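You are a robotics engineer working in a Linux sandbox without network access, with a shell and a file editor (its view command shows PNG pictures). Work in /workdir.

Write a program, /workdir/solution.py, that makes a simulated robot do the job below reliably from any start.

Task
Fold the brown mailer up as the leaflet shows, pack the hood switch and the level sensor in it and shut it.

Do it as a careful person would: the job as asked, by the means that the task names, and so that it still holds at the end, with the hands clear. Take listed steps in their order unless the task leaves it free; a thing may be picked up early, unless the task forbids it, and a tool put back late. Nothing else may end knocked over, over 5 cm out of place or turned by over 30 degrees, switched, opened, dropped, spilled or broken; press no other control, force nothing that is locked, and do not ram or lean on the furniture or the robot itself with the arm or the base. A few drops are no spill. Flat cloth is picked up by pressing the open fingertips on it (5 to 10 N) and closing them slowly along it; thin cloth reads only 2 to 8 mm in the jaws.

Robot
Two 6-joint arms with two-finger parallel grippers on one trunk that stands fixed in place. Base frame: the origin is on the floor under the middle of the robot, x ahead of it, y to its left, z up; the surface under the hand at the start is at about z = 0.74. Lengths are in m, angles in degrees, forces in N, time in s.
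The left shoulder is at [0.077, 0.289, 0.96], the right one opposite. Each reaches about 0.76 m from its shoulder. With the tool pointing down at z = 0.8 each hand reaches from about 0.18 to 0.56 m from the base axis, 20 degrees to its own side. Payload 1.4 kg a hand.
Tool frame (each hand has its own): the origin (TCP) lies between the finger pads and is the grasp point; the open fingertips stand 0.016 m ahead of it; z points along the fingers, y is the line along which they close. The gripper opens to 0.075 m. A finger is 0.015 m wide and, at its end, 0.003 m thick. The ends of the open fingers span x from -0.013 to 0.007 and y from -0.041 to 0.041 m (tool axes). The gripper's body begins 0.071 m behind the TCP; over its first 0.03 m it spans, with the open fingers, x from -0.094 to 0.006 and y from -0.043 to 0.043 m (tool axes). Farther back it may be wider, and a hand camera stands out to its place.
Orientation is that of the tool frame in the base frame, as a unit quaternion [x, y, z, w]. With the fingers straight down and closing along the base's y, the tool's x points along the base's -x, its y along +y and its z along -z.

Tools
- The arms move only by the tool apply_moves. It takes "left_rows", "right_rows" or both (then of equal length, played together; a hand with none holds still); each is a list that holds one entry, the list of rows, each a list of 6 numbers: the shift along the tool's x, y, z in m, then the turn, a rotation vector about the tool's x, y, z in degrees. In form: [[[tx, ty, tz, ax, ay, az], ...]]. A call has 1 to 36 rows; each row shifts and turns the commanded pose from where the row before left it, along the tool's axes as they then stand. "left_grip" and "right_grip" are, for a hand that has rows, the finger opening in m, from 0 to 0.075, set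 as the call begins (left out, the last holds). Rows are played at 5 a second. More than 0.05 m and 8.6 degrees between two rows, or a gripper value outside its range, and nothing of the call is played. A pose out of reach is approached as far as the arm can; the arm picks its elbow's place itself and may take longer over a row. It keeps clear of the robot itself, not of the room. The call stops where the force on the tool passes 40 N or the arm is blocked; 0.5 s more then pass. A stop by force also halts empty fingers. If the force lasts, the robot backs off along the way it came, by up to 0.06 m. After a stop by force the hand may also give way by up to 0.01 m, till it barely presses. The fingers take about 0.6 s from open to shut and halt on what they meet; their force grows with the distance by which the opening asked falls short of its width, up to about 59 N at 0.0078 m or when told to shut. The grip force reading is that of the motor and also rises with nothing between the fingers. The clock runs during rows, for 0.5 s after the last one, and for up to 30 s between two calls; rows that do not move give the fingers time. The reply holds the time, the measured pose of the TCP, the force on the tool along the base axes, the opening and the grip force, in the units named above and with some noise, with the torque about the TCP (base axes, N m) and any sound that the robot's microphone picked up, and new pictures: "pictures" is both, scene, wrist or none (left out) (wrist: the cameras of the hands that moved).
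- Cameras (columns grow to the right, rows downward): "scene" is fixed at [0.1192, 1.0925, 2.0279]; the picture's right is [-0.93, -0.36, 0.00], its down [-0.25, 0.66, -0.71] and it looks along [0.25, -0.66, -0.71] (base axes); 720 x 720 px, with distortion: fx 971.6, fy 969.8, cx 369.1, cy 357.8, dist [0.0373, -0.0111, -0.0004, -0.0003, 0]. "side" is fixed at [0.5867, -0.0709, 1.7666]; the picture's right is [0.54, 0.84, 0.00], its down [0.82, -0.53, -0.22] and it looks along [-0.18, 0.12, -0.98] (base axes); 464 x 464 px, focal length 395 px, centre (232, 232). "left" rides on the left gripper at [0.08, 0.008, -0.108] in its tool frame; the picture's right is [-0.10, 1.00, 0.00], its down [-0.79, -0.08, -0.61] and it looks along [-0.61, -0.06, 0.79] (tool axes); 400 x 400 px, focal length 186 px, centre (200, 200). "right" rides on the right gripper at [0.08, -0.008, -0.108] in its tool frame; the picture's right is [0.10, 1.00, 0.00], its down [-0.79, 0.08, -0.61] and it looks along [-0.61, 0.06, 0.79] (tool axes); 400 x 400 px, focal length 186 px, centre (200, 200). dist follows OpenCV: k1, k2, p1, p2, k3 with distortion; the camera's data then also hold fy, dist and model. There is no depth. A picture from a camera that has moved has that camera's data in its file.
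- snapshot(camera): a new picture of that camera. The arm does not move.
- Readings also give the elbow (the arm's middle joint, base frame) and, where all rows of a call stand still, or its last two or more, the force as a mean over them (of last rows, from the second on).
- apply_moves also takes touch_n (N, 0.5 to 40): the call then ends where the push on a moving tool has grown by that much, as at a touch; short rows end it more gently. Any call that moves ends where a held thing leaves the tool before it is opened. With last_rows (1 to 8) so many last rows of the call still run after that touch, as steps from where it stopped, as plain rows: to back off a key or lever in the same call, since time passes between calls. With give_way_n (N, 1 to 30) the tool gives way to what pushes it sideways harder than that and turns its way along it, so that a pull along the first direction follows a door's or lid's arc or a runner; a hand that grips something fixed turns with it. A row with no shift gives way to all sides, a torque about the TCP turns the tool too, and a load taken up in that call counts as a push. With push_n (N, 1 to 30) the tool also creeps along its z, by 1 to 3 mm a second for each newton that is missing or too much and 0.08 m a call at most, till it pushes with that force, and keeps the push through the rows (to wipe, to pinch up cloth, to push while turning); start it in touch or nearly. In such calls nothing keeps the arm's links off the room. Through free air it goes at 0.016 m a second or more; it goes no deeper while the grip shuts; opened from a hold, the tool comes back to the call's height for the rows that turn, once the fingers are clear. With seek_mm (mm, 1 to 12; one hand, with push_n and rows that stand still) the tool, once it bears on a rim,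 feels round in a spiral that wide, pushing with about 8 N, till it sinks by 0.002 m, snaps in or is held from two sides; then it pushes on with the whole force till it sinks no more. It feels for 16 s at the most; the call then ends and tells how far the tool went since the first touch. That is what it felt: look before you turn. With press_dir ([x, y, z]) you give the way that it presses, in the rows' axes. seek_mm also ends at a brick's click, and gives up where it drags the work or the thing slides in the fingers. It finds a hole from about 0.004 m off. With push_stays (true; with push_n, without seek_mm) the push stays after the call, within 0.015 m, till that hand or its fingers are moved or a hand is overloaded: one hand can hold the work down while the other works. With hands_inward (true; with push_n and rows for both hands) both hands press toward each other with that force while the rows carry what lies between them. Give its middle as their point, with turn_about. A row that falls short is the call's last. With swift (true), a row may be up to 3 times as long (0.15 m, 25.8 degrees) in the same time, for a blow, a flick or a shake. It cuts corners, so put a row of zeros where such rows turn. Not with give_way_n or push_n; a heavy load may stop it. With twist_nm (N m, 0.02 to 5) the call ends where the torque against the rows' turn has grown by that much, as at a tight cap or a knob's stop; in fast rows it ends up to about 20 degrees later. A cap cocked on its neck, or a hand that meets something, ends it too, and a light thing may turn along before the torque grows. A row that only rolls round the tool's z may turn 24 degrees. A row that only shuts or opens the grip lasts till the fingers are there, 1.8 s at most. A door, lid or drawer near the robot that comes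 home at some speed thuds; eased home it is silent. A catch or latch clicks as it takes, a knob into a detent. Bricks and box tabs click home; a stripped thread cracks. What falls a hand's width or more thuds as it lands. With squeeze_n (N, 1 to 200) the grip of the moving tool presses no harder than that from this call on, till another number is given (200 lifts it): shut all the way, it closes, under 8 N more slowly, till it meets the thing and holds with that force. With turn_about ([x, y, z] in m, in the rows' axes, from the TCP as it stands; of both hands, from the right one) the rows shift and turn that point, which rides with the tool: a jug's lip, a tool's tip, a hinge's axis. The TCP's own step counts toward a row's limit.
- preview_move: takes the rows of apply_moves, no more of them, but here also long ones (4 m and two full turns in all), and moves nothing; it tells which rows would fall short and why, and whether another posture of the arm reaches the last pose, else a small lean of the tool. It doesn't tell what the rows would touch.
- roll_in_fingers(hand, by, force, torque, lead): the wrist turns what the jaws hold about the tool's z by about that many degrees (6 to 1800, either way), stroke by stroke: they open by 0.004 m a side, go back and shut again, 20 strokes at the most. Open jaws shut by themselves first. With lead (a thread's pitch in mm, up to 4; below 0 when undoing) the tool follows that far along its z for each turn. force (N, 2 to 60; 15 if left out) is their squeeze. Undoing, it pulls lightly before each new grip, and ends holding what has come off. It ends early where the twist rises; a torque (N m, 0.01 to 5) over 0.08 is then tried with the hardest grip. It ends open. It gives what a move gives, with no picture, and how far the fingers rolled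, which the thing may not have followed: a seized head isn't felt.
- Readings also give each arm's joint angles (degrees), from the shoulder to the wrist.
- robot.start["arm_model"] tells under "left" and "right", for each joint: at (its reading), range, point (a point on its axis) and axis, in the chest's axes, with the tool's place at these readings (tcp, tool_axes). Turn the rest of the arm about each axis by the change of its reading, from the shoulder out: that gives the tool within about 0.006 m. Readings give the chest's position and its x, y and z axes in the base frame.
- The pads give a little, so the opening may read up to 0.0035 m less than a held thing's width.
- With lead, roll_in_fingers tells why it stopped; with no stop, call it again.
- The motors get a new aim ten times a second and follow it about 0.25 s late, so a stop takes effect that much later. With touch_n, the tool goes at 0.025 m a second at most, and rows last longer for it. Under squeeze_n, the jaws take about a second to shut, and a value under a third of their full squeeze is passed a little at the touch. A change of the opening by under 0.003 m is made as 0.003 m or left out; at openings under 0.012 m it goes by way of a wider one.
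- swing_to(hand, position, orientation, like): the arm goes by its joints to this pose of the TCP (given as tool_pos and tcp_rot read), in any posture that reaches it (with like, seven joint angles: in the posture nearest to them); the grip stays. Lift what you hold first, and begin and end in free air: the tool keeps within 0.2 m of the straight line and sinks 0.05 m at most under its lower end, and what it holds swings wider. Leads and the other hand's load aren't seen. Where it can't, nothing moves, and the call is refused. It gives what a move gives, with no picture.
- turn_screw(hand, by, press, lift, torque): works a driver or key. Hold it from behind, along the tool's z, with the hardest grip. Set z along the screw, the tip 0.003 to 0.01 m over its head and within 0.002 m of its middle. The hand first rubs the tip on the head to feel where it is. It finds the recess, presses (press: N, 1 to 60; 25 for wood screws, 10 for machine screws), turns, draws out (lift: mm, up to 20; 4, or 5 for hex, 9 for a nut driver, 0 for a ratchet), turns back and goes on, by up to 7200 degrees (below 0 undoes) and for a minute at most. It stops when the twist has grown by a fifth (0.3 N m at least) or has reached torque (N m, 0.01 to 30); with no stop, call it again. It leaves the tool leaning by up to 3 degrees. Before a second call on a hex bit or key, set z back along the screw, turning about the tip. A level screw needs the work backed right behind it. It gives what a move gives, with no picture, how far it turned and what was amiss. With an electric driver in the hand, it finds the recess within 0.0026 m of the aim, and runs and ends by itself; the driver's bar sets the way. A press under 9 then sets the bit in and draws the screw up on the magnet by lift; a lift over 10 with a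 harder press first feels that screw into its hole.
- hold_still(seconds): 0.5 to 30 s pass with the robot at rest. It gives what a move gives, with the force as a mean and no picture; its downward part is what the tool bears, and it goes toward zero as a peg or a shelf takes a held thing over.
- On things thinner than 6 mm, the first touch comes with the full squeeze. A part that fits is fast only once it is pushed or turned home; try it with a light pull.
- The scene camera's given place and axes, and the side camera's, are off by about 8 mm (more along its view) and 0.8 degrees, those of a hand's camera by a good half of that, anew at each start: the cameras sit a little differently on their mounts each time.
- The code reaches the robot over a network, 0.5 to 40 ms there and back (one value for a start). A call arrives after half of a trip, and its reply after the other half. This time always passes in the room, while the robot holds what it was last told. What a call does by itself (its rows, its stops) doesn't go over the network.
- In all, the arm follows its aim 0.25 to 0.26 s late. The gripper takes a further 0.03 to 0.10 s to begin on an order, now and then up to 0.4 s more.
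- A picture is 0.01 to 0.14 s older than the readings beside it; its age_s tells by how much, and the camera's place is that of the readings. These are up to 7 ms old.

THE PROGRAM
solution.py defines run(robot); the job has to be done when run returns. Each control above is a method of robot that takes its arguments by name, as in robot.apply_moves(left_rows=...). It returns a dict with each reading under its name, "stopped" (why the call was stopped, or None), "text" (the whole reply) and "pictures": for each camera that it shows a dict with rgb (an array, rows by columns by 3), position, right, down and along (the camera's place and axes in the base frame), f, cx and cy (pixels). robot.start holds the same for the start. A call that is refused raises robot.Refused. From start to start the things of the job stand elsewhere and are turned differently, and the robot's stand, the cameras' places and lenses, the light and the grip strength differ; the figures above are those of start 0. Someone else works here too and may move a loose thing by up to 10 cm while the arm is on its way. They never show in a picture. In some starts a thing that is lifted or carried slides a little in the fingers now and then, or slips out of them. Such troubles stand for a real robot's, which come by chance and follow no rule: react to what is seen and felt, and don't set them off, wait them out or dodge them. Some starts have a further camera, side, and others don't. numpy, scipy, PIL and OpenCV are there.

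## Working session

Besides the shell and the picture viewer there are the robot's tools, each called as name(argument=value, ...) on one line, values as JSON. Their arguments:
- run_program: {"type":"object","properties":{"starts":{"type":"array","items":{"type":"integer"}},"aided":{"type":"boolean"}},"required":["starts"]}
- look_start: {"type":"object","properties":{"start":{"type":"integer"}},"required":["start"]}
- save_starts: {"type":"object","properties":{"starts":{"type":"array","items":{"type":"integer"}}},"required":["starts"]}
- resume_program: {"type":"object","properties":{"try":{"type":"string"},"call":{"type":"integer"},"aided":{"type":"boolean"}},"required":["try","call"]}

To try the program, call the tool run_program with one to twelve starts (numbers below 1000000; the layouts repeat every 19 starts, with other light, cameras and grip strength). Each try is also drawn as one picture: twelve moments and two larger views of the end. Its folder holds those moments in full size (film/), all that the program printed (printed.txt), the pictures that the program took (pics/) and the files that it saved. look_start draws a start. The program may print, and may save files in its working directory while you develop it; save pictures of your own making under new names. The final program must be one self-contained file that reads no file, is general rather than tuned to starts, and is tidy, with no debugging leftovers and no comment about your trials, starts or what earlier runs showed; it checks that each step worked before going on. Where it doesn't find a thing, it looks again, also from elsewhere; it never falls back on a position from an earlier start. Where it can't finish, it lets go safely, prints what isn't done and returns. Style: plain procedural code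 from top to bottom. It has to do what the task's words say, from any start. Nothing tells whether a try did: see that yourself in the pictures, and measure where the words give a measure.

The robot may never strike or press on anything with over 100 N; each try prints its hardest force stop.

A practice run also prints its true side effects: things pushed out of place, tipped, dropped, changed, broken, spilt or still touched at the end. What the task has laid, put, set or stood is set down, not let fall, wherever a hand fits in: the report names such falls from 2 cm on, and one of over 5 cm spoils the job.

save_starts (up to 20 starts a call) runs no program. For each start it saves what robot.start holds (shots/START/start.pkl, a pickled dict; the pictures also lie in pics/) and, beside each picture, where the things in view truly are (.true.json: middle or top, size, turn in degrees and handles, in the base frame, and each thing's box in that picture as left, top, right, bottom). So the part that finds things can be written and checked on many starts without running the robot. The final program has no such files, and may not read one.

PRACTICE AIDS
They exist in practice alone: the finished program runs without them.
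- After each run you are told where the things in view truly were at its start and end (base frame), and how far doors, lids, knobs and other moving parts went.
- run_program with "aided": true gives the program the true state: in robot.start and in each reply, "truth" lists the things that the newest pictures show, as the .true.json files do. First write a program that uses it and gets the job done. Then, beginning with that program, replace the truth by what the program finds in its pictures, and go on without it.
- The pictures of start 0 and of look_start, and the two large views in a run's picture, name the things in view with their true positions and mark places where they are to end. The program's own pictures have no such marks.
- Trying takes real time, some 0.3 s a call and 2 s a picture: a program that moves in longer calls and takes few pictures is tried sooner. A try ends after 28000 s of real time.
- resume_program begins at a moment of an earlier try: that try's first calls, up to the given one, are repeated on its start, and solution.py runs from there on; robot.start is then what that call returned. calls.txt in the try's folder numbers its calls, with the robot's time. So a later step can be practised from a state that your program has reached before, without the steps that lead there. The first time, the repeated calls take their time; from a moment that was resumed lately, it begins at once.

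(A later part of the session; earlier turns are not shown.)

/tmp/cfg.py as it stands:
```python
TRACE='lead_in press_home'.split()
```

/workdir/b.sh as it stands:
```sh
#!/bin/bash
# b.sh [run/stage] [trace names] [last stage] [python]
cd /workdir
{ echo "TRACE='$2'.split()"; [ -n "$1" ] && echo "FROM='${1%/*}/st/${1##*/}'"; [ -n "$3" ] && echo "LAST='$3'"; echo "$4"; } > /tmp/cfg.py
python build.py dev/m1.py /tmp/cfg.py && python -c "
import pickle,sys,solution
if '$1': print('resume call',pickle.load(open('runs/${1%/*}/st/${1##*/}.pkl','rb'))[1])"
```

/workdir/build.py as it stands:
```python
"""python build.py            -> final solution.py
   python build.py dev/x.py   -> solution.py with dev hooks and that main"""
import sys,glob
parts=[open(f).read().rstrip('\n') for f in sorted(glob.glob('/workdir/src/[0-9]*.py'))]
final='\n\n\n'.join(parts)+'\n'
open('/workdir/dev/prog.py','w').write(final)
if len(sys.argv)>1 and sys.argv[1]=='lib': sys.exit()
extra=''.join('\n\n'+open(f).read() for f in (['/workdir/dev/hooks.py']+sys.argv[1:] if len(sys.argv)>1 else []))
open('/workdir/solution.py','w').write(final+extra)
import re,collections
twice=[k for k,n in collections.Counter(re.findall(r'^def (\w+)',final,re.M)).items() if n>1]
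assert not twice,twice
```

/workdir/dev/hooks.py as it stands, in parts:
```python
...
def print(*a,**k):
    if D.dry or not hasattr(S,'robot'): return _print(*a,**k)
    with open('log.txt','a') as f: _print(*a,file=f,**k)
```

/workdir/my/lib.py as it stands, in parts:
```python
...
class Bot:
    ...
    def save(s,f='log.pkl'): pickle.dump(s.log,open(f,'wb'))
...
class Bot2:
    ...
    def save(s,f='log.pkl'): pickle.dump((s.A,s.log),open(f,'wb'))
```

View /workdir/runs/123_start142/film.png

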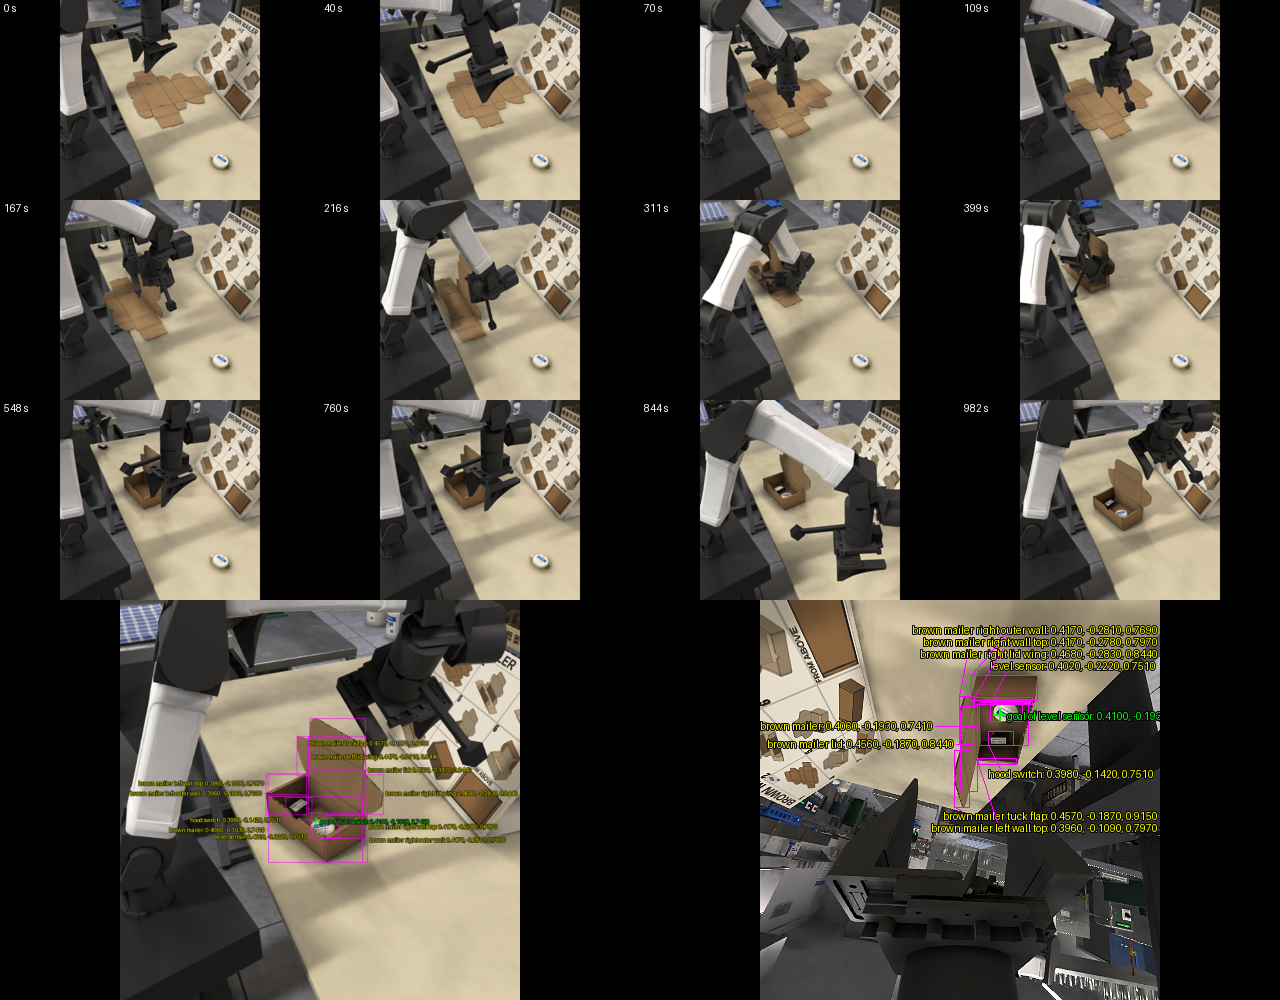

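```bash
cd /workdir && cat src/70_parts.py src/53_hold.py src/55_plan.py; cat dev/m1.py | head -150; nproc
```

```text
# ---------------------------------------------------------------- the two parts

# name: the width that the jaws read, and the turn of the grip from the long axis
PARTS = {'hood switch': (0.0295, 0), 'level sensor': (0.0464, 28)}
PACK_LEAN = 36


def homeward(hand, p):
    return (LINKS[0] * [1, SIDE[hand], 1] - p) * [1, 1, 0]


def nearer_hand(p):
    return HANDS[int(p[1] < 0)]


def view_from_above(p, ahead, aside):
    """A picture of this place from so far off the spot above it, since a label may glare from one side."""
    hand = nearer_hand(p)
    home = unit(homeward(hand, p))
    slant = np.interp(np.linalg.norm(homeward(hand, p)), [0.3, 0.6], [0, 35])
    G = drawn_back(grasp(p + np.cross(Z, home) * aside, lean((home, slant)), np.cross(Z, home), home), 0.14)
    T = max([pose(home * (back - ahead)) @ G for back in (0, 0.05, 0.1)], key=lambda T: min(ease(hand, T), 0))
    park(OTHER[hand])
    move({hand: [T]}, rest=2, width=0.075, squeeze=200)
    return snap(hand)


def find_part(name):
    """Looks from close above where the part was last seen, and else wherever an overview of the table shows it."""
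    p = S.part[name][:3, 3]
    for look_about in (None, overview, other_overview):
        if look_about:
            park(nearer_hand(p))
            p = plainest(name, look_about())[1][:3, 3]
        views = []
        for off in ((0, 0), (0, 0.07), (0, -0.07), (0.06, 0)):
            views.append(view_from_above(p, *off))
            plain, T = plainest(name, views)
            if plain > 0.45 - 0.04 * len(views) and np.linalg.norm(T[:3, 3] - p) < 0.06:
                S.part[name] = T
                return T
            if plain > 0.25 and np.linalg.norm(T[:3, 3] - p) >= 0.06:
                p, views = T[:3, 3], []
    raise Trouble('the %s was not found' % name)


def part_grasp(bearing, slant):
    """In the frame of the part's label."""
    toward = np.r_[cs(bearing), 0]
    return grasp(Z * 0.003 - toward * slant / 7000, lean((toward, slant)), np.cross(Z, toward), toward, 0.002)


def best_grasp(name, hand, T, slants):
    options = [part_grasp(end + way * PARTS[name][1], slant) for slant in slants for end in (0, 180) for way in (1, -1)]
    eases = [np.minimum(np.minimum(ease(hand, T @ G), ease(hand, T @ pose(Z * 0.08) @ G)), 25) for G in options]
    return np.array(options)[np.argmax(eases, 0)], np.max(eases, 0)


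def rake(hand, p):
    """Draws a part that lies too far off nearer, with the fingertips behind it."""
    home = unit(homeward(hand, p))
    G = grasp(p - home * 0.055 + Z * 0.004, lean((home, 33)), np.cross(Z, home), home, 0.007)
    move({hand: [pose(Z * 0.05) @ G]}, width=0.02, squeeze=200)
    move({hand: [G, pose(home * 0.11) @ G, pose(home * 0.1 + Z * 0.06) @ G]}, 0.012)


def holds(hand, name):
    return -0.005 < opening(hand) - PARTS[name][0] < 0.009


def pick(name, slants):
    """Takes hold of the part where it lies; tells with which hand, and the grasp."""
    for _ in range(5):
        T = find_part(name)
        hand = nearer_hand(T[:3, 3])
        G, easy = best_grasp(name, hand, T, slants)
        if easy < 8:
            rake(hand, T[:3, 3])
            continue
        move({hand: [T @ pose(Z * 0.05) @ G]})
        move({hand: [T @ G]}, 0.015, rest=1)
        grip(hand, 0, 5, 30)
        if holds(hand, name):
            return hand, G
        let_go(hand, 0.075)
        move({hand: [T @ pose(Z * 0.07) @ G]})
    raise Trouble('the %s could not be picked up' % name)


def set_aside(name):
    """Moves the part out of the way of the blank and the hands, to where it is easily picked up later."""
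    for _ in range(3):
        if abs(find_part(name)[1, 3]) > 0.42:
            break
        hand, G = pick(name, (0, 20, PACK_LEAN))
        T = S.part[name]

        def score(tries):
            there = on_table(*tries.T)
            return softest([ease(hand, there @ G), best_grasp(name, hand, there, (PACK_LEAN,))[1],
                            table_room(there[:, :3, 3]) * 250, (abs(tries[:, 1]) - 0.4) * 400])

        there = on_table(*search(score, (0.42, SIDE[hand] * 0.44, spot_of(T)[2]), (0.1, 0.04, 60), 500)[0])
        move({hand: [T @ pose(Z * 0.012) @ G, there @ pose(Z * 0.012) @ G, there @ G]}, 0.02, rest=1)
        if holds(hand, name):
            S.part[name] = there
        let_go(hand, 0.075)
        move({hand: [there @ pose(Z * 0.07) @ G]})


def over_floor(v, z):
    return pose([-0.002 - z / 20, v, CARD + z]) @ part_grasp(180, PACK_LEAN)


def put_in(name):
    """Sets the part down in the mailer, beside whatever lies there already."""
    work = [(hand, over_floor(SIDE[hand] * 0.035, z)) for hand in HANDS for z in (0, 0.08)]
    if min(ease(hand, S.M @ G) for hand, G in work) < 4:
        steady('left', 'lid', work + holding('right'))
    for hand in HANDS:
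        release(hand)
    hand, G = pick(name, (PACK_LEAN,))
    taken = S.packed.mean() if len(S.packed) else -SIDE[hand] * 0.031
    v = np.clip(taken - np.copysign(0.064, taken), -0.038, 0.038)
    beside = pose(-X * 0.02) @ over_floor(SIDE[hand] * 0.18, 0.012)
    look(OTHER[hand])
    S.holds[hand] = 'part'
    go(hand, inv(S.M) @ S.part[name] @ pose(Z * 0.012) @ G, beside, step=0.025)
    if holds(hand, name):
        go(hand, pose(Z * 0.066) @ beside, over_floor(v, 0.078), step=0.03)
        look()
    if holds(hand, name):
        go(hand, over_floor(v, 0.07), over_floor(v, 0))
    S.part[name] = pose(tool(hand)[:3, 3] * [1, 1, 0] + Z * TABLE)
    S.holds[hand] = None
    let_go(hand, opening(hand) + 0.012)
    go(hand, pose([-0.004, 0, 0.09]) @ local(hand), step=0.025, rest=0)


def labels_inside():
    """Looks into the mailer; tells how far to the left each pale patch of 2 by 2 mm on its floor lies."""
    hand = nearer_hand(S.M[:3, 3])
    park(OTHER[hand])
    go(hand, poke(hand, [-0.025, -SIDE[hand] * 0.03, 0.12], 100, 12, 5), step=0.04, angle=8, rest=2, width=0.075)
    view = snap(hand)
    measure_mailer([view], ())
    floor = table_grid(np.arange(-0.04, 0.04, 0.002), np.arange(-0.07, 0.07, 0.002), 0.019 - TABLE)
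    hue, light, clear = [sample(layer, pixels(view, tf(S.M, floor))) for layer in (view.hue, view.light, view.clear)]
    return floor[(hue < S.brown[hand] - 0.2) & (light > np.percentile(light, 30)) & (clear > 0.5), 1]


def in_mailer(T):
    return all(abs(tf(inv(S.M), T[:3, 3]))[:2] < FLOOR[-1, :2])


def pack(name):
    if not in_mailer(S.part[name]):
        put_in(name)
    labels = labels_inside()
    if len(labels) < len(S.packed) + 130 and not in_mailer(find_part(name)):
        raise Trouble('the %s is not in the mailer' % name)
    S.packed = labels
# ---------------------------------------------------------------- holding the mailer

def over_lid(hand, outward):
    """Tool axes on the flat blank that point from the tuck flap to the base and close across the card."""
    return facing(-X - Y * SIDE[hand] * np.tan(np.radians(outward)), Z, Y * SIDE[hand])


def lid_grasp(hand, a, outward=64):
    G = tool_at(np.array([0.124, SIDE[hand] * 0.066, MID]), over_lid(hand, outward), TIP * Z)
    return panel('back', {'back': a}) @ G


def beside_lid(hand, a):
    return pose([0, SIDE[hand] * 0.07, 0.015]) @ lid_grasp(hand, a, 54)


def side_grasp(hand):
    return grasp([-0.025, SIDE[hand] * 0.0847, 0.043], lean((-X, 48)), Y, -X, TIP[0])


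def edge_grasp(hand):
    """Nearly shut jaws astride the side wall's outer edge, the inner fingertip on its top and clear of the wing."""
    z = lean((Y * SIDE[hand], 40))
    return grasp([0, SIDE[hand] * 0.0855, 0.055], z, np.cross(z, X), -X, TIP[0])


def holding(hand):
    return [(hand, lid_grasp(hand, 88)), (hand, beside_lid(hand, 88))]


def holding_side(hand):
    return [(hand, side_grasp(hand)), (hand, pose([-0.02, 0, 0.04]) @ side_grasp(hand))]


def holding_edge(hand):
    return [(hand, drawn_back(edge_grasp(hand), distance)) for distance in (0, 0.06)]


def lid_borne(hand, force, a):
    """The hand on the lid sets the back wall to that angle and bears the mailer down."""
    return push(lid_grasp(hand, a), -force * (Z + X / 9), np.array([0.049, SIDE[hand] * 0.035, 0.067]))


def side_borne(hand, force):
    return push(side_grasp(hand), -force * Z, np.array([-0.015, SIDE[hand] * 0.055, 0]))


def hold_lid(hand):
    travel(hand, beside_lid(hand, S.angles['back']), width=0.06)
    S.holds[hand] = 'lid'
    go(hand, lid_grasp(hand, S.angles['back']), step=0.015)
    pinch(hand, 'lid', 3)
    S.angles[hand + ' wing'] = -3


def hold_side(hand):
    G = side_grasp(hand)
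    travel(hand, pose([0, SIDE[hand] * 0.05, 0.06]) @ G, pose(Z * 0.04) @ G, width=0.034)
    S.holds[hand] = 'side'
    go(hand, G)
    grip(hand, 0, 3, 30)
    if not 0.006 < opening(hand) < 0.014:
        raise Trouble('the %s hand did not get hold of the side wall' % hand)


def hold_edge(hand):
    G = edge_grasp(hand)
    travel(hand, drawn_back(G, 0.07), drawn_back(G, 0.04), width=0.009)
    S.holds[hand] = 'edge'
    go(hand, drawn_back(G, 0.008))
    go(hand, G, *[push(G, -force * (Z + Y * SIDE[hand] / 10)) for force in (3, 18)], step=0.004)
    if abs(tf(local(hand), TIP) - tf(G, TIP))[2] > 0.006:
        raise Trouble('the %s hand has missed the top of the side wall' % hand)


def release(hand):
    """Lets go of the mailer and draws the hand clear of it."""
    held, S.holds[hand] = S.holds[hand], None
    if held is None:
        return
    go(hand, local(hand), rest=0)
    if held == 'edge':
        go(hand, drawn_back(local(hand), 0.06), step=0.02, rest=0)
    elif held == 'lid':
        let_go(hand, 0.05)
        go(hand, beside_lid(hand, S.angles['back']), step=0.025, rest=0)
    else:
        let_go(hand, 0.026)
        go(hand, *[pose([-0.008, SIDE[hand] * v, z]) @ local(hand) for v, z in ((0, 0.038), (0.12, 0.06))],
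           step=0.025, rest=0)
# ---------------------------------------------------------------- where the work is done

FLOOR = block((-0.049, 0.049), (-0.088, 0.088), (0,))


def ease(hand, T):
    """How freely the hand takes each pose, in degrees to the joints' stops and mm to what stands about."""
    q, corners = reading_for(hand, T), HAND @ np.swapaxes(T[..., :3, :3], -1, -2) + T[..., None, :3, 3]
    room = np.minimum(trunk_room(corners) - 0.005, leaflet_room(corners) - 0.008).min(-1)
    forearm = leaflet_room(links(hand, q)[3][..., :3, 3], 0) - 0.03
    return np.minimum(spare(q), np.minimum(room, forearm) * 1000)


def corners_of(angles):
    return np.vstack([tf(panel(name, angles), OUTLINES[name]) for name in NAMES])


def softest(scores):
    return -3 * np.logaddexp.reduce(-np.array(scores) / 3)


def best_place(work):
    """Where the mailer best stands for this (hand, pose) list, how good that is, and how good its present place."""
    corners, here = corners_of(S.angles), spot_of(S.M)

    def score(tries):
        return softest(
            [ease(hand, on_table(*tries.T) @ G) for hand, G in work]
            + [leaflet_room(placed(here + part * (tries - here), corners)).min(1) * 1000 + 22 - 14 * part
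               for part in (0.3, 0.65, 1)]
            + [table_room(placed(tries, FLOOR)).min(1) * 1000 + 12,
               26 - np.linalg.norm((tries - [0.39, 0, 0]) * [60, 50, 0.25], axis=1)])

    best, good = search(score, (0.38, 0, 0), (0.14, 0.17, 45), 2000)
    return on_table(*best), good, score(here[None])[0]


def drag(target):
    """Slides the flat blank under the fingertips of both hands."""
    def spot(hand, M, u, z):
        return tool_at(tf(M, [u, 0.108 * SIDE[hand], CARD + z]), turn(Z, -60 * SIDE[hand]) @ turn(Y, -15) @ DOWN)

    start, end = S.M, moved(S.M, 1.1 * gap(target, S.M))
    u = max((0, 0.075, 0.15) if max(S.angles.values()) < 8 else (0,),
            key=lambda u: min([12] + [ease(hand, spot(hand, M, u, 0)) for hand in HANDS for M in (start, end)]))
    move({hand: [spot(hand, start, u, z) for z in (0.09, 0.04)] for hand in HANDS}, width=0, squeeze=200)
    move({hand: [spot(hand, start, u, 0.003)] for hand in HANDS}, 0.012, rest=1)
    ways = {}
    for hand in HANDS:
        track = [spot(hand, M, u, -0.001) for M in [start] + between(start, end, 0.005, 3)]
        ways[hand] = [push(track[0], -f * Z) for f in (2, 4, 6, 8, 8)] + [
            push(B, 3.2 * unit((B - A)[:3, 3]) - 8 * Z) for A, B in zip(track, track[1:])]
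    move(ways, rest=1)
    move({hand: [tool(hand), pose(Z * 0.05) @ tool(hand)] for hand in HANDS}, 0.03)
    S.M = target


def lay_out():
    """Brings the blank to where its back wall can be raised, and tells by which hand."""
    look(*HANDS)
    plans = {hand: best_place(back_work(hand)) for hand in HANDS}
    hand = max(HANDS, key=lambda hand: plans[hand][1] - 20 * np.linalg.norm(gap(plans[hand][0], S.M)[:3]))
    slide(back_work(hand), 2.5)
    calibrate_close()
    return hand


def slide(work, slack):
    """Drags the blank until its place is, within this slack, the best for the work."""
    for _ in range(4):
        target, best, now = best_place(work)
        if now > best - slack:
            break
        drag(target)
        look(*HANDS)


def carry(hand, G, work):
    """The hand that holds the mailer at G sets it where the work is best done."""
    target, best, now = best_place(work)
    if now < best - 2:
        move({hand: [pose(Z * 0.002) @ tool(hand), target @ pose(Z * 0.002) @ G, target @ G]}, 0.015, 4, 1)
        S.M = target


def steady(hand, how, work, force=12):
    """The other hand holds the mailer down by its lid or its side wall, where this hand's work is best done."""
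    holder = OTHER[hand]
    if S.holds[holder] != how or S.holds[hand]:
        release(hand)
        release(holder)
        look(*HANDS)
        if how == 'lid':
            hold_lid(holder)
        else:
            hold_side(holder)
    borne = lid_borne(holder, force, 91 if 'back' in S.fixed else 88) if how == 'lid' else side_borne(holder, force)
    carry(holder, borne[0], work)
    go(holder, borne)
    S.angles['back'] = max(S.angles['back'], 88)
    look(hand)
import sys
def show(tag,share=0):
    if D.dry: return
    if not D.truth:
        A=S.angles;print('#%d %.0fs %s'%(D.n,S.reply['time_s'],tag),'%.2f'%share,'[%.0f %.0f %.0f]'%tuple(spot_of(S.M)*[1000,1000,1]),*['%s=%.0f'%(short(k),A[k]) for k in NAMES if abs(A[k]-D.last.get(k,0))>3]);D.last.update(A);return
    M,A=truth_state();e=spot_of(inv(M)@S.M);A={k:a for k,a in A.items() if k=='base' or D.truth[TRUE[k]]['n']>=D.n-3}
    print('#%d %.0fs %s'%(D.n,S.reply['time_s'],tag),'%.2f'%share,'[%.0f %.0f %.0f]'%tuple(spot_of(M)*[1000,1000,1]),'e[%.0f %.0f %.1f]'%(e[0]*1000,e[1]*1000,e[2]),
      *['%s=%.0f/%.0f'%(short(k),A[k],S.angles[k]) for k in NAMES if k in A and (abs(A[k]-D.last.get(k,0))>2.5 or abs(A[k]-S.angles[k])>4)]);D.last.update(A)
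D.last={};FROM=None;LAST=None;TRACE=();D.moves=[];D.kept={};BEFORE={}
def stack():
    f=sys._getframe(2);names=[]
    while f: names.append(f.f_code.co_name);f=f.f_back
    return names
_measure=measure_mailer
def measure_mailer(views,changed):
    if D.dry: return 1
    D.log.append(([v.n for v in views],[v.camera for v in views if v.shaky==1],changed));pickle.dump(D.log,open('looks.pkl','wb'))
    share=_measure(views,changed);show(','.join(map(short,changed)),share);return share
_play=play
def play(plan,**options):
    names=stack()
    try: _play(plan,**options)
    finally:
        if set(names)&set(TRACE) and not D.dry:
            h=list(plan)[0];snap(h);M,A=truth_state();G=inv(M)@tool(h);w=opening(h)
            print('  #%d'%D.n,h[0],*[str((tf(G,[.004,s*w/2,.016])*1000).round().astype(int).tolist()).replace(',','') for s in(-1,1)][:2 if w>.015 else 1],'L%.0f'%np.degrees(np.arccos(-G[2,2])),'w%.1f/%.0f'%(w*1000,S.reply[h+'_gripper_force']),'F',*np.round(S.reply[h+'_contact_force']@M[:3,:3]).astype(int),S.reply.get('heard') or '',
              *['%s=%.0f'%(short(k),A[k]) for k in NAMES if k in A and abs(A[k]-D.last.get(k,0))>1.5]);D.last.update({k:A[k] for k in A if abs(A[k]-D.last.get(k,0))>1.5})
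_move=move
def move(ways,*a,**k):
    ways={h:list(w) for h,w in ways.items()};before=dict(S.read);_move(ways,*a,**k)
    if D.dry: return
    for h,w in ways.items():
        T=w[-1][0] if isinstance(w[-1],tuple) else w[-1];q=reading_for(h,T)
        D.moves.append(dict(n=D.n,h=h,who=stack()[:3],want=q-sag(q),q=joints(h),before=before[h],lag=S.lag[h],load=S.load[h],e=tf(tool(h),TIP)-tf(T,TIP),w=opening(h),gf=S.reply[h+'_gripper_force'],F=S.reply[h+'_contact_force'],clicks=S.clicks))
    pickle.dump(D.moves,open('moves.pkl','wb'))
_insist=insist;_begin=begin;_run=run
class Enough(Exception): pass
def insist(step,*what,hinges=()):
    global FROM
    name=step.__name__.split('_')[-1]+''.join(w[0] for w in what)
    if FROM:
        if step is shut_lid and FROM[-4:-1]=='lid': name=FROM[-4:];what=[h for h in HANDS if h[0]==name[-1]]
        if name!=FROM.split('/')[-1]: return S.kept.get(name)
        restore(D.robot,FROM+'.pkl');FROM=None;D.last=dict(S.angles)
    checkpoint(name);D.stage=name
    if not D.dry: print('--',name,D.n)
    if name in BEFORE: BEFORE[name]()
    if D.dry and name=='survey':
        vars(S).update({k:v for k,v in pickle.load(open('/tmp/S%d.pkl'%(D.start%19+19),'rb')).items() if k in('table','leaflet','M','angles','brown')});S.brown=dict(left=.5,right=.5);S.fixed={'base'}
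        S.part={k:on_table(*np.array(D.truth[k]['centre'][:2]),D.truth[k]['yaw']) for k in PARTS};return
    S.kept[name]=_insist(step,*what,hinges=hinges)
    if step is pack and not D.dry: print('labels',len(S.packed),round(S.packed.mean(),3))
    if name==LAST: raise Enough
    return S.kept[name]
def begin(robot):
    D.robot=robot
    if FROM: restore(robot,FROM+'.pkl')
    else: _begin(Proxy(robot));S.kept={}
def run(robot):
    try: _run(robot)
    except Enough: pass
    finally:
        if not D.dry:
            L=open('log.txt').read().split('\n');_print(*[l[:130] for l in L[:-2] if l.startswith('trying') or 'STOP' in l],L[-2][:160],sep='\n')
def insist_once(step,*what,hinges=()):
    try: return step(*what)
    except Trouble as t: print('FAIL',t);raise Enough
2
```

```bash
cd /workdir && ./b.sh "" "lead_in fold_under pick" && python - <<'E'
from PIL import Image
import glob
fs=sorted(glob.glob('runs/123_start142/pics/*.png'),key=lambda f:int(f.split('/')[-1].split('_')[0]))
print([f.split('/')[-1][:-4] for f in fs if int(f.split('/')[-1].split('_')[0])>300])
E
```

```text
['303_right', '305_left', '306_right', '312_left', '313_right', '320_left', '321_right', '327_left', '328_right', '351_left', '353_left', '354_right', '360_left', '368_left', '375_left', '383_left', '390_left', '405_left', '406_right', '409_left', '417_left', '424_left', '432_left', '439_left', '454_left', '455_right', '458_left', '465_left', '472_left', '478_left', '479_right', '482_left', '483_right', '489_right', '491_right', '499_right', '501_right', '506_left', '507_right', '510_left', '511_right', '523_left', '524_right', '527_right', '530_right', '532_right', '534_right', '537_left', '538_right', '540_left', '541_right', '543_left', '544_right', '546_right', '551_left', '552_right',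 '555_left', '556_right', '562_right', '565_left', '566_right', '576_left', '577_right', '579_left', '580_right', '582_left', '583_right', '593_left', '594_right', '596_left', '597_right', '599_left', '600_right', '611_left', '612_right', '614_left', '615_right', '617_left', '618_right', '628_left', '629_right', '631_left', '632_right', '634_left', '635_right']
```

run_program(starts=[136,142], aided=true)

```text
start 136: the program ran to its end; ended at 892 s after 595 calls; force stops 2, the hardest at 40 N; side effects: none; picture: runs/124_start136/film.png
truly, at the start (base frame, m): brown mailer middle [0.43, 0.027, 0.741], turned -111.0 degrees; hood switch middle [0.494, 0.356, 0.748], turned -81.0 degrees; brown mailer inside top [0.434, 0.026, 0.743], turned -111.0 degrees; level sensor middle [0.462, -0.303, 0.748], turned -89.0 degrees; brown mailer right inner wall middle [0.366, -0.137, 0.741], turned to -0.0 degrees (shut 90.0, open 0.0); brown mailer right front ear middle [0.322, -0.044, 0.741], turned to -0.0 degrees (shut 90.0, open 0.0); brown mailer right wall top middle [0.377, -0.11, 0.741], turned to -0.0 degrees (shut 90.0, open 0.0); brown mailer right outer wall middle [0.388, -0.081, 0.741], turned to -0.0 degrees (shut 90.0, open 0.0); brown mailer right back ear middle [0.462, -0.099, 0.741], turned to 0.0 degrees (shut 90.0, open 0.0); brown mailer front wall middle [0.36, 0.055, 0.741], turned to 0.0 degrees (shut 90.0, open 0.0); brown mailer left front ear middle [0.399, 0.153, 0.741], turned to -0.0 degrees (shut 90.0, open 0.0); brown mailer left outer wall middle [0.473, 0.135, 0.741], turned to -0.0 degrees (shut 90.0, open 0.0); brown mailer left wall top middle [0.484, 0.164, 0.741], turned to -0.0 degrees (shut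 90.0, open 0.0); brown mailer back wall middle [0.502, -0.001, 0.741], turned to -0.0 degrees (shut 90.0, open 0.0); brown mailer right lid wing middle [0.536, -0.118, 0.741], turned to 0.0 degrees (shut 90.0, open 0.0); brown mailer left inner wall middle [0.495, 0.192, 0.741], turned to -0.0 degrees (shut 90.0, open 0.0)
truly, at the end (base frame, m): brown mailer middle [0.4, -0.046, 0.741], turned -80.0 degrees; hood switch middle [0.387, -0.013, 0.751], turned -167.0 degrees; level sensor middle [0.395, -0.078, 0.751], turned -19.0 degrees; brown mailer left wall top middle [0.385, 0.038, 0.797], turned to 90.1 degrees (shut 90.0, open 0.0); brown mailer right wall top middle [0.414, -0.13, 0.796], turned to 94.0 degrees (shut 90.0, open 0.0); brown mailer left outer wall middle [0.385, 0.041, 0.769], turned to 89.5 degrees (shut 90.0, open 0.0); brown mailer right outer wall middle [0.414, -0.134, 0.769], turned to 89.5 degrees (shut 90.0, open 0.0); brown mailer left front ear middle [0.358, 0.033, 0.768], turned to 89.4 degrees (shut 90.0, open 0.0); brown mailer left lid wing middle [0.388, 0.03, 0.775], turned to 89.6 degrees (shut 90.0, open 0.0); brown mailer right front ear middle [0.386, -0.135, 0.768], turned to 89.4 degrees (shut 90.0, open 0.0); brown mailer right lid wing middle [0.414, -0.122, 0.774], turned to 88.9 degrees (shut 90.0, open 0.0); brown mailer left inner wall middle [0.386, 0.034, 0.77], turned to 89.1 degrees (shut 90.0, open 0.0); brown mailer right inner wall middle [0.413, -0.127, 0.769], turned to 85.2 degrees (shut 90.0, open 0.0); brown mailer left back ear middle [0.412, 0.042, 0.767], turned to 89.4 degrees (shut 90.0, open 0.0); brown mailer right back ear middle [0.441, -0.126, 0.767], turned to 89.6 degrees (shut 90.0,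 open 0.0); brown mailer lid middle [0.4, -0.046, 0.794], turned to 91.4 degrees (shut 90.0, open 0.0)
truly, parts that move: brown mailer right inner wall turns from 90 (shut) to 0 (open) degrees: -0 at the start, -0 to 112.2 on the way, 85.2 at the end; brown mailer right front ear turns from 90 (shut) to 0 (open) degrees: -0 at the start, -27.9 to 144 on the way, 89.4 at the end; brown mailer right wall top turns from 90 (shut) to 0 (open) degrees: -0 at the start, -0 to 99.2 on the way, 94 at the end; brown mailer right outer wall turns from 90 (shut) to 0 (open) degrees: -0 at the start, -0 to 90.5 on the way, 89.5 at the end; brown mailer right back ear turns from 90 (shut) to 0 (open) degrees: 0 at the start, -25.2 to 172 on the way, 89.6 at the end; brown mailer front wall turns from 90 (shut) to 0 (open) degrees: 0 at the start, 0 to 92.9 on the way, 89.2 at the end; brown mailer left front ear turns from 90 (shut) to 0 (open) degrees: -0 at the start, -29.2 to 153.6 on the way, 89.4 at the end; brown mailer left outer wall turns from 90 (shut) to 0 (open) degrees: -0 at the start, -0 to 90.5 on the way, 89.5 at the end
trying again, since the hinge "right back ear" stands at only 6 degrees
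#356 STOP stopped in row 4 (right hand): the force on the tool passed its limit at 40 N (the readings are from after the
trying again, since stopped in row 4 (right hand): the force on the tool passed its limit at 40 N (the readings are from after the
#375 STOP stopped in row 4 (right hand): the force on the tool passed its limit at 40 N (the readings are from after the
trying again, since stopped in row 4 (right hand): the force on the tool passed its limit at 40 N (the readings are from after the
The mailer is folded, packed and shut.

start 142: the program ran to its end; ended at 790 s after 516 calls; force stops 0; side effects: none; picture: runs/124_start142/film.png
truly, at the start (base frame, m): brown mailer middle [0.463, -0.087, 0.741], turned -104.0 degrees; hood switch middle [0.57, 0.149, 0.748], turned -113.0 degrees; brown mailer inside top [0.467, -0.088, 0.743], turned -104.0 degrees; level sensor middle [0.437, -0.504, 0.748], turned -78.0 degrees; brown mailer right front ear middle [0.365, -0.172, 0.741], turned to -0.0 degrees (shut 90.0, open 0.0); brown mailer right inner wall middle [0.421, -0.259, 0.741], turned to -0.0 degrees (shut 90.0, open 0.0); brown mailer right wall top middle [0.428, -0.23, 0.741], turned to -0.0 degrees (shut 90.0, open 0.0); brown mailer right outer wall middle [0.436, -0.2, 0.741], turned to -0.0 degrees (shut 90.0, open 0.0); brown mailer front wall middle [0.389, -0.069, 0.741], turned to 0.0 degrees (shut 90.0, open 0.0); brown mailer right back ear middle [0.511, -0.208, 0.741], turned to 0.0 degrees (shut 90.0, open 0.0); brown mailer back wall middle [0.537, -0.105, 0.741], turned to -0.0 degrees (shut 90.0, open 0.0); brown mailer right lid wing middle [0.588, -0.216, 0.741], turned to 0.0 degrees (shut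 90.0, open 0.0); brown mailer left front ear middle [0.415, 0.034, 0.741], turned to -0.0 degrees (shut 90.0, open 0.0); brown mailer left outer wall middle [0.49, 0.026, 0.741], turned to -0.0 degrees (shut 90.0, open 0.0); brown mailer lid middle [0.61, -0.122, 0.741], turned to -0.0 degrees (shut 90.0, open 0.0); brown mailer left back ear middle [0.56, -0.001, 0.741], turned to 0.0 degrees (shut 90.0, open 0.0)
truly, at the end (base frame, m): brown mailer middle [0.397, 0.029, 0.741], turned -104.0 degrees; hood switch middle [0.402, 0.064, 0.751], turned -15.0 degrees; brown mailer inside top [0.401, 0.028, 0.743], turned -104.0 degrees; level sensor middle [0.4, 0.004, 0.751], turned -49.0 degrees; brown mailer left wall top middle [0.417, 0.112, 0.796], turned to 93.9 degrees (shut 90.0, open 0.0); brown mailer right wall top middle [0.376, -0.053, 0.796], turned to 92.4 degrees (shut 90.0, open 0.0); brown mailer left outer wall middle [0.418, 0.115, 0.769], turned to 89.5 degrees (shut 90.0, open 0.0); brown mailer left front ear middle [0.39, 0.119, 0.768], turned to 89.4 degrees (shut 90.0, open 0.0); brown mailer left lid wing middle [0.416, 0.104, 0.774], turned to 90.9 degrees (shut 90.0, open 0.0); brown mailer right outer wall middle [0.376, -0.057, 0.769], turned to 89.5 degrees (shut 90.0, open 0.0); brown mailer right front ear middle [0.349, -0.047, 0.768], turned to 89.4 degrees (shut 90.0, open 0.0); brown mailer left inner wall middle [0.416, 0.108, 0.769], turned to 85.3 degrees (shut 90.0, open 0.0); brown mailer right lid wing middle [0.379, -0.046, 0.774], turned to 90.1 degrees (shut 90.0, open 0.0); brown mailer right inner wall middle [0.377, -0.05, 0.77], turned to 86.9 degrees (shut 90.0, open 0.0); brown mailer left back ear middle [0.443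, 0.106, 0.767], turned to 89.4 degrees (shut 90.0, open 0.0); brown mailer right back ear middle [0.403, -0.06, 0.767], turned to 89.4 degrees (shut 90.0, open 0.0)
truly, parts that move: brown mailer right front ear turns from 90 (shut) to 0 (open) degrees: -0 at the start, -27.3 to 164.8 on the way, 89.4 at the end; brown mailer right inner wall turns from 90 (shut) to 0 (open) degrees: -0 at the start, -0 to 100.8 on the way, 86.9 at the end; brown mailer right wall top turns from 90 (shut) to 0 (open) degrees: -0 at the start, -0 to 98.8 on the way, 92.4 at the end; brown mailer right outer wall turns from 90 (shut) to 0 (open) degrees: -0 at the start, -0 to 90.6 on the way, 89.5 at the end; brown mailer front wall turns from 90 (shut) to 0 (open) degrees: 0 at the start, 0 to 92.9 on the way, 89.2 at the end; brown mailer right back ear turns from 90 (shut) to 0 (open) degrees: 0 at the start, -28.9 to 172 on the way, 89.4 at the end; brown mailer back wall turns from 90 (shut) to 0 (open) degrees: -0 at the start, -0 to 147.3 on the way, 91.2 at the end; brown mailer right lid wing turns from 90 (shut) to 0 (open) degrees: 0 at the start, -0.3 to 164.5 on the way, 90.1 at the end
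The mailer is folded, packed and shut.
```

```bash
cd /workdir && cat > dev/sheet.py <<'E'
import sys
from PIL import Image,ImageDraw
run,out,cols,size=sys.argv[1],sys.argv[2],int(sys.argv[3]),int(sys.argv[4]);names=sys.argv[5:]
W=Image.new('RGB',(cols*size,-(-len(names)//cols)*size))
for i,n in enumerate(names):
    im=Image.open('runs/%s/pics/%s.png'%(run,n)).convert('RGB').resize((size,size),Image.LANCZOS);ImageDraw.Draw(im).text((3,3),n,fill='red');W.paste(im,(i%cols*size,i//cols*size))
W.save(out)
E
python dev/sheet.py 123_start142 /tmp/a142.png 4 320 351_left 360_left 368_left 375_left 383_left 390_left 409_left 417_left 424_left 432_left 439_left 458_left 465_left 472_left 478_left 479_right
python dev/sheet.py 123_start142 /tmp/b142.png 4 320 482_left 483_right 489_right 491_right 499_right 501_right 506_left 507_right 510_left 511_right 523_left 524_right 527_right 537_left 538_right 546_right
ls runs/123_start136/pics | grep png | tail -32 | tr '\n' ' '; sed -n 330,345p runs/123_start142/calls.txt
```

```text
536_right.png 549_left.png 551_left.png 552_right.png 574_left.png 575_right.png 577_left.png 578_right.png 593_left.png 595_left.png 596_right.png 616_left.png 617_right.png 619_left.png 620_right.png 632_left.png 634_left.png 635_right.png 653_left.png 654_right.png 656_left.png 657_right.png 669_left.png 671_left.png 672_right.png 690_left.png 691_right.png 693_left.png 694_right.png 706_left.png 708_left.png 709_right.png 330 570.4 s apply_moves
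331 571.3 s apply_moves
332 574.9 s apply_moves
333 574.9 s snapshot
334 578.3 s apply_moves
335 579.8 s apply_moves
336 584.2 s apply_moves
337 585.5 s apply_moves
338 586.4 s apply_moves
339 590.2 s apply_moves
340 590.2 s snapshot
341 593.7 s apply_moves
342 595.3 s apply_moves
343 599.8 s apply_moves
344 601.1 s apply_moves
345 602.1 s apply_moves
```

View /tmp/a142.png

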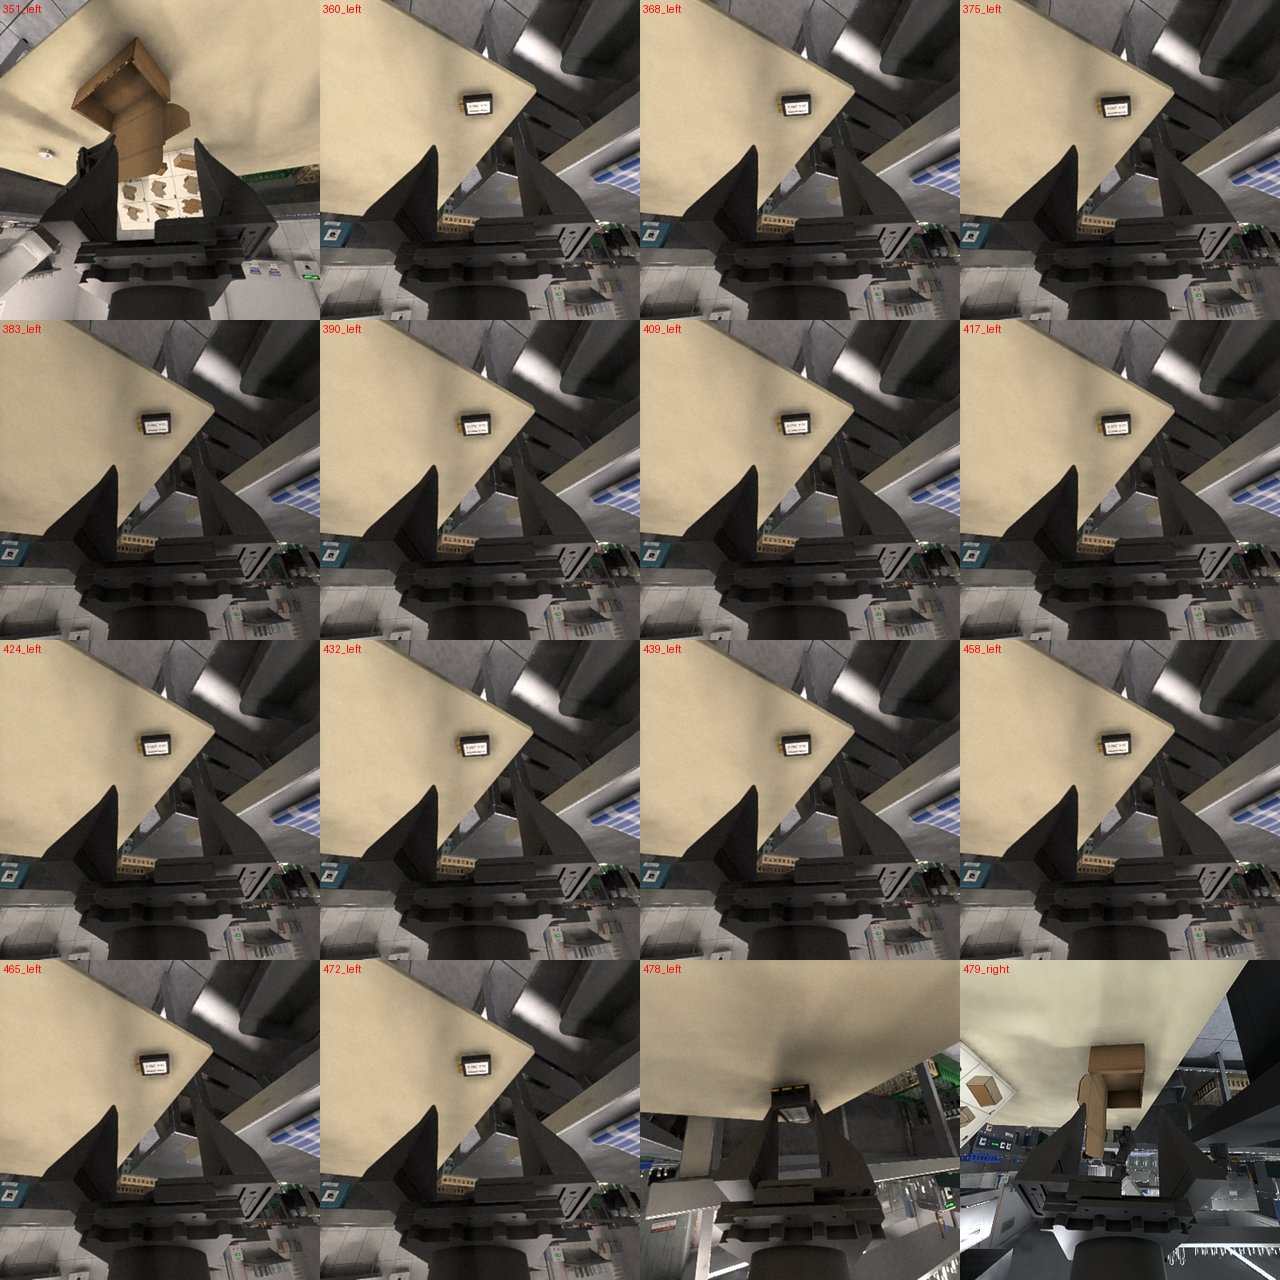

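View /tmp/b142.png

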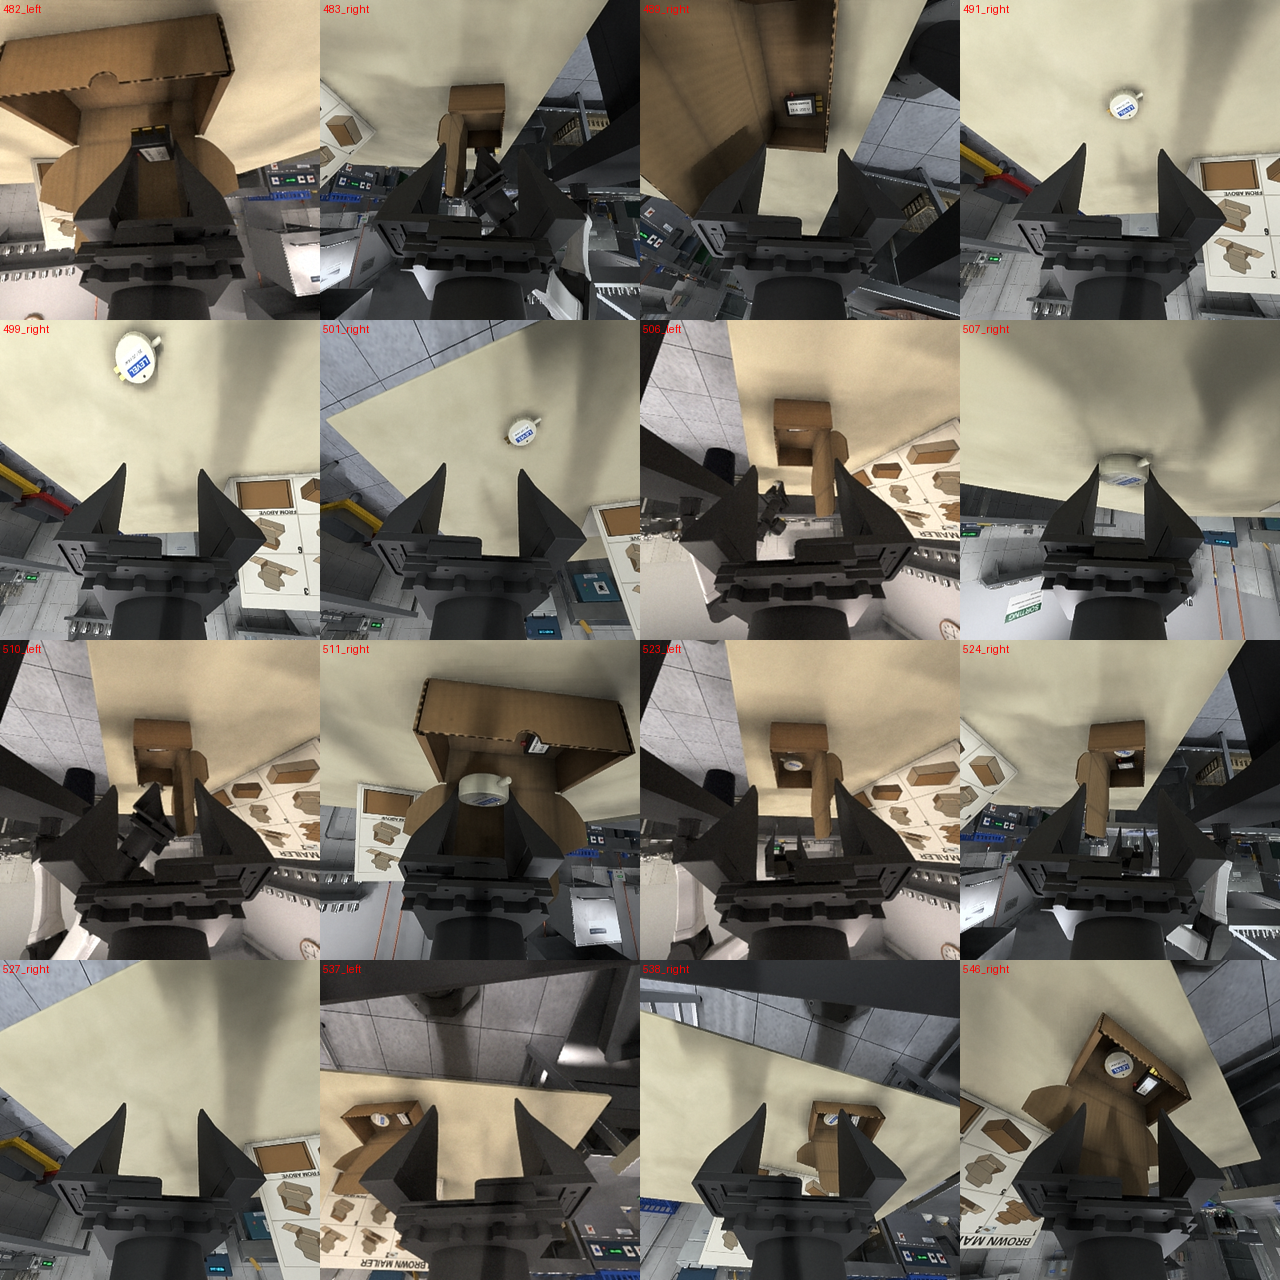

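```bash
cd /workdir && python dev/sheet.py 123_start136 /tmp/a136.png 3 440 549_left 551_left 552_right 574_left 577_left 578_right 593_left 595_left 596_right; cat dev/off.py; cat src/40_calibrate.py
```

```text
"""Offline helpers."""
import sys,glob,pickle,os,subprocess;sys.path[:0]=['/workdir/dev','/workdir/my']
subprocess.run([sys.executable,'/workdir/build.py','lib'])
exec(compile(open('/workdir/dev/prog.py').read(),'/workdir/dev/prog.py','exec'));exec(compile(open('/workdir/dev/hooks.py').read(),'/workdir/dev/hooks.py','exec'))
np.set_printoptions(precision=3,suppress=True,linewidth=170)
def loadview(f,state=True):
    d=pickle.load(open(f,'rb'));d['rgb']=cv2.imdecode(d['rgb'],1);v=SimpleNamespace(**d);v.file=f
    if state: vars(S).update({k:x for k,x in v.S.items() if x is not None})
    if v.S.get('brown'): develop(v)
    return v
def views(run): return [loadview(f) for f in sorted(glob.glob(f'/workdir/runs/{run}/v/*.pkl'))]
def mont(ims,cols,out='/workdir/my/a.png',size=None,labels=None):
    ims=[np.ascontiguousarray(np.dstack([i]*3) if i.ndim==2 else i).astype(np.uint8) for i in ims]
    if size: ims=[cv2.resize(i,(size,size*i.shape[0]//i.shape[1]),interpolation=cv2.INTER_AREA if size<i.shape[1] else cv2.INTER_CUBIC) for i in ims]
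    for i,l in zip(ims,labels or []): cv2.putText(i,str(l),(3,14),0,.45,(255,255,0),1)
    ims+=[0*ims[0]]*(-len(ims)%cols)
    cv2.imwrite(out,np.vstack([np.hstack(ims[k:k+cols]) for k in range(0,len(ims),cols)])[...,::-1])
def true_eye(v,M,A,reaches=(20,14,9,6,4,3,3)):
    """Camera pose from the picture alone."""
    develop(v);v.pose=M@inv(S.M)@v.pose;F=frames_of(M,A)
    for r in reaches:
        e=outline(v,F);d,w,W=measure(v,e,r);J=np.c_[-W@loose(v.pose[:3,3],.02,5),np.ones(len(d))*.003];x=np.zeros(7)
        for k in range(6): p=J.T*w/((r/6)**2+(d-J@x)**2);x=np.linalg.solve(p@J+np.eye(7),p@d)
        v.pose=moved(v.pose,np.r_[x[:3]*.02,np.radians(x[3:6]*5)])
    v.H=(W.T*w)@W
    return v.pose,np.median(abs(d)),len(d),x[6]*.3
def overlay(v,M,A,k=2,col=((0,0,255),(255,0,0))):
    im=cv2.resize(v.rgb,None,fx=k,fy=k,interpolation=cv2.INTER_CUBIC);e=outline(v,frames_of(M,A))
    for p,b in zip(e.place,e.backed): cv2.circle(im,tuple(int(x) for x in np.round((p+.5)*k-.5)),1,col[int(b)],-1)
    return im
# ---------------------------------------------------------------- calibration on the flat blank

def fingertip(view, side):
    """The pixel of the dark apex on one side of a hand's picture, and how well it stands out."""
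    left = 172 + 55 * side
    patch = cv2.resize(np.exp(view.light[135:225, left:left + 60]), None, fx=4, fy=4, interpolation=cv2.INTER_CUBIC)
    dark, bright = np.percentile(patch[-60:], 8), np.median(patch[:120])
    labels, stats = cv2.connectedComponentsWithStats(np.uint8(patch < (dark + bright) / 2))[1:3]
    rows, columns = np.nonzero(labels == np.argmax(stats[:, 4] * (np.arange(len(stats)) > 0)))
    apex = rows < rows.min() + 20
    return np.array([left + columns[apex].mean() / 4, 132 + rows[apex].mean() / 4]) - 0.375


def seat_camera(hand, views):
    """Shifts the camera on its mount so that the open fingertips show where they do in most pictures."""
    for view in [develop(view) for view in views if view.camera == hand]:
        tips = np.array([fingertip(view, side) for side in (-1, 1)])
        a, b = rays(view, tips) @ (view.pose @ inv(S.seat[hand]))[:3, :3]
        depths = np.linalg.lstsq(np.c_[-a, b], Y * 0.0796, rcond=None)[0]
        if np.linalg.norm(np.c_[-a, b] @ depths - Y * 0.0796) < 0.001:
            S.tips[hand].append(np.c_[a, b] @ depths / 2)
    if S.tips[hand]:
        S.seat[hand][:3, 3] = [0.0059, 0, 0.0157] - np.median(S.tips[hand], 0)
        adjust(hand, S.errors[hand])


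def camera_twists(view):
    """How each of the arm's errors moves its camera."""
    hand, errors, columns = view.camera, S.errors[view.camera], []
    unbent = view.joints[hand] + sag(view.joints[hand])
    for nudge in np.eye(len(errors)) / 100:
        adjust(hand, errors + nudge)
        T = S.stand[hand] @ fk(hand, unbent + S.offset[hand]) @ S.mount[hand]
        columns.append(gap(T @ inv(view.pose), np.eye(4)) * 100)
    adjust(hand, errors)
    return np.transpose(columns)


def calibrate(views, reaches):
    """Fits the arms' errors and the blank's place to its outline in all views; tells what share of it fits."""
    views = [view for view in views if len(outline(develop(view), frames_of(S.M, S.angles)).panel) > 30]
    if not views:
        return 0
    effects = [np.kron(np.array(HANDS) == view.camera, camera_twists(view)) for view in views]
    for reach in reaches:
        frames, slides, parts = frames_of(S.M, S.angles), loose(S.M[:3, 3], 0.02, 4)[:, [0, 1, 5]], []
        for view, effect in zip(views, effects):
            offset, weight, leverage = measure(view, outline(develop(view), frames), reach)
            parts.append((leverage @ np.c_[slides, -effect], offset, weight, leverage))
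        step, fits = solve(views, parts, np.r_[0, 0, 0, S.errors['left'], S.errors['right']], reach / 6)
        S.M = on_table(*(spot_of(S.M) + step[:3] * [0.02, 0.02, 4]))
        for hand, own in zip(HANDS, step[3:].reshape(2, -1)):
            adjust(hand, S.errors[hand] + own)
    return fits.mean()
```

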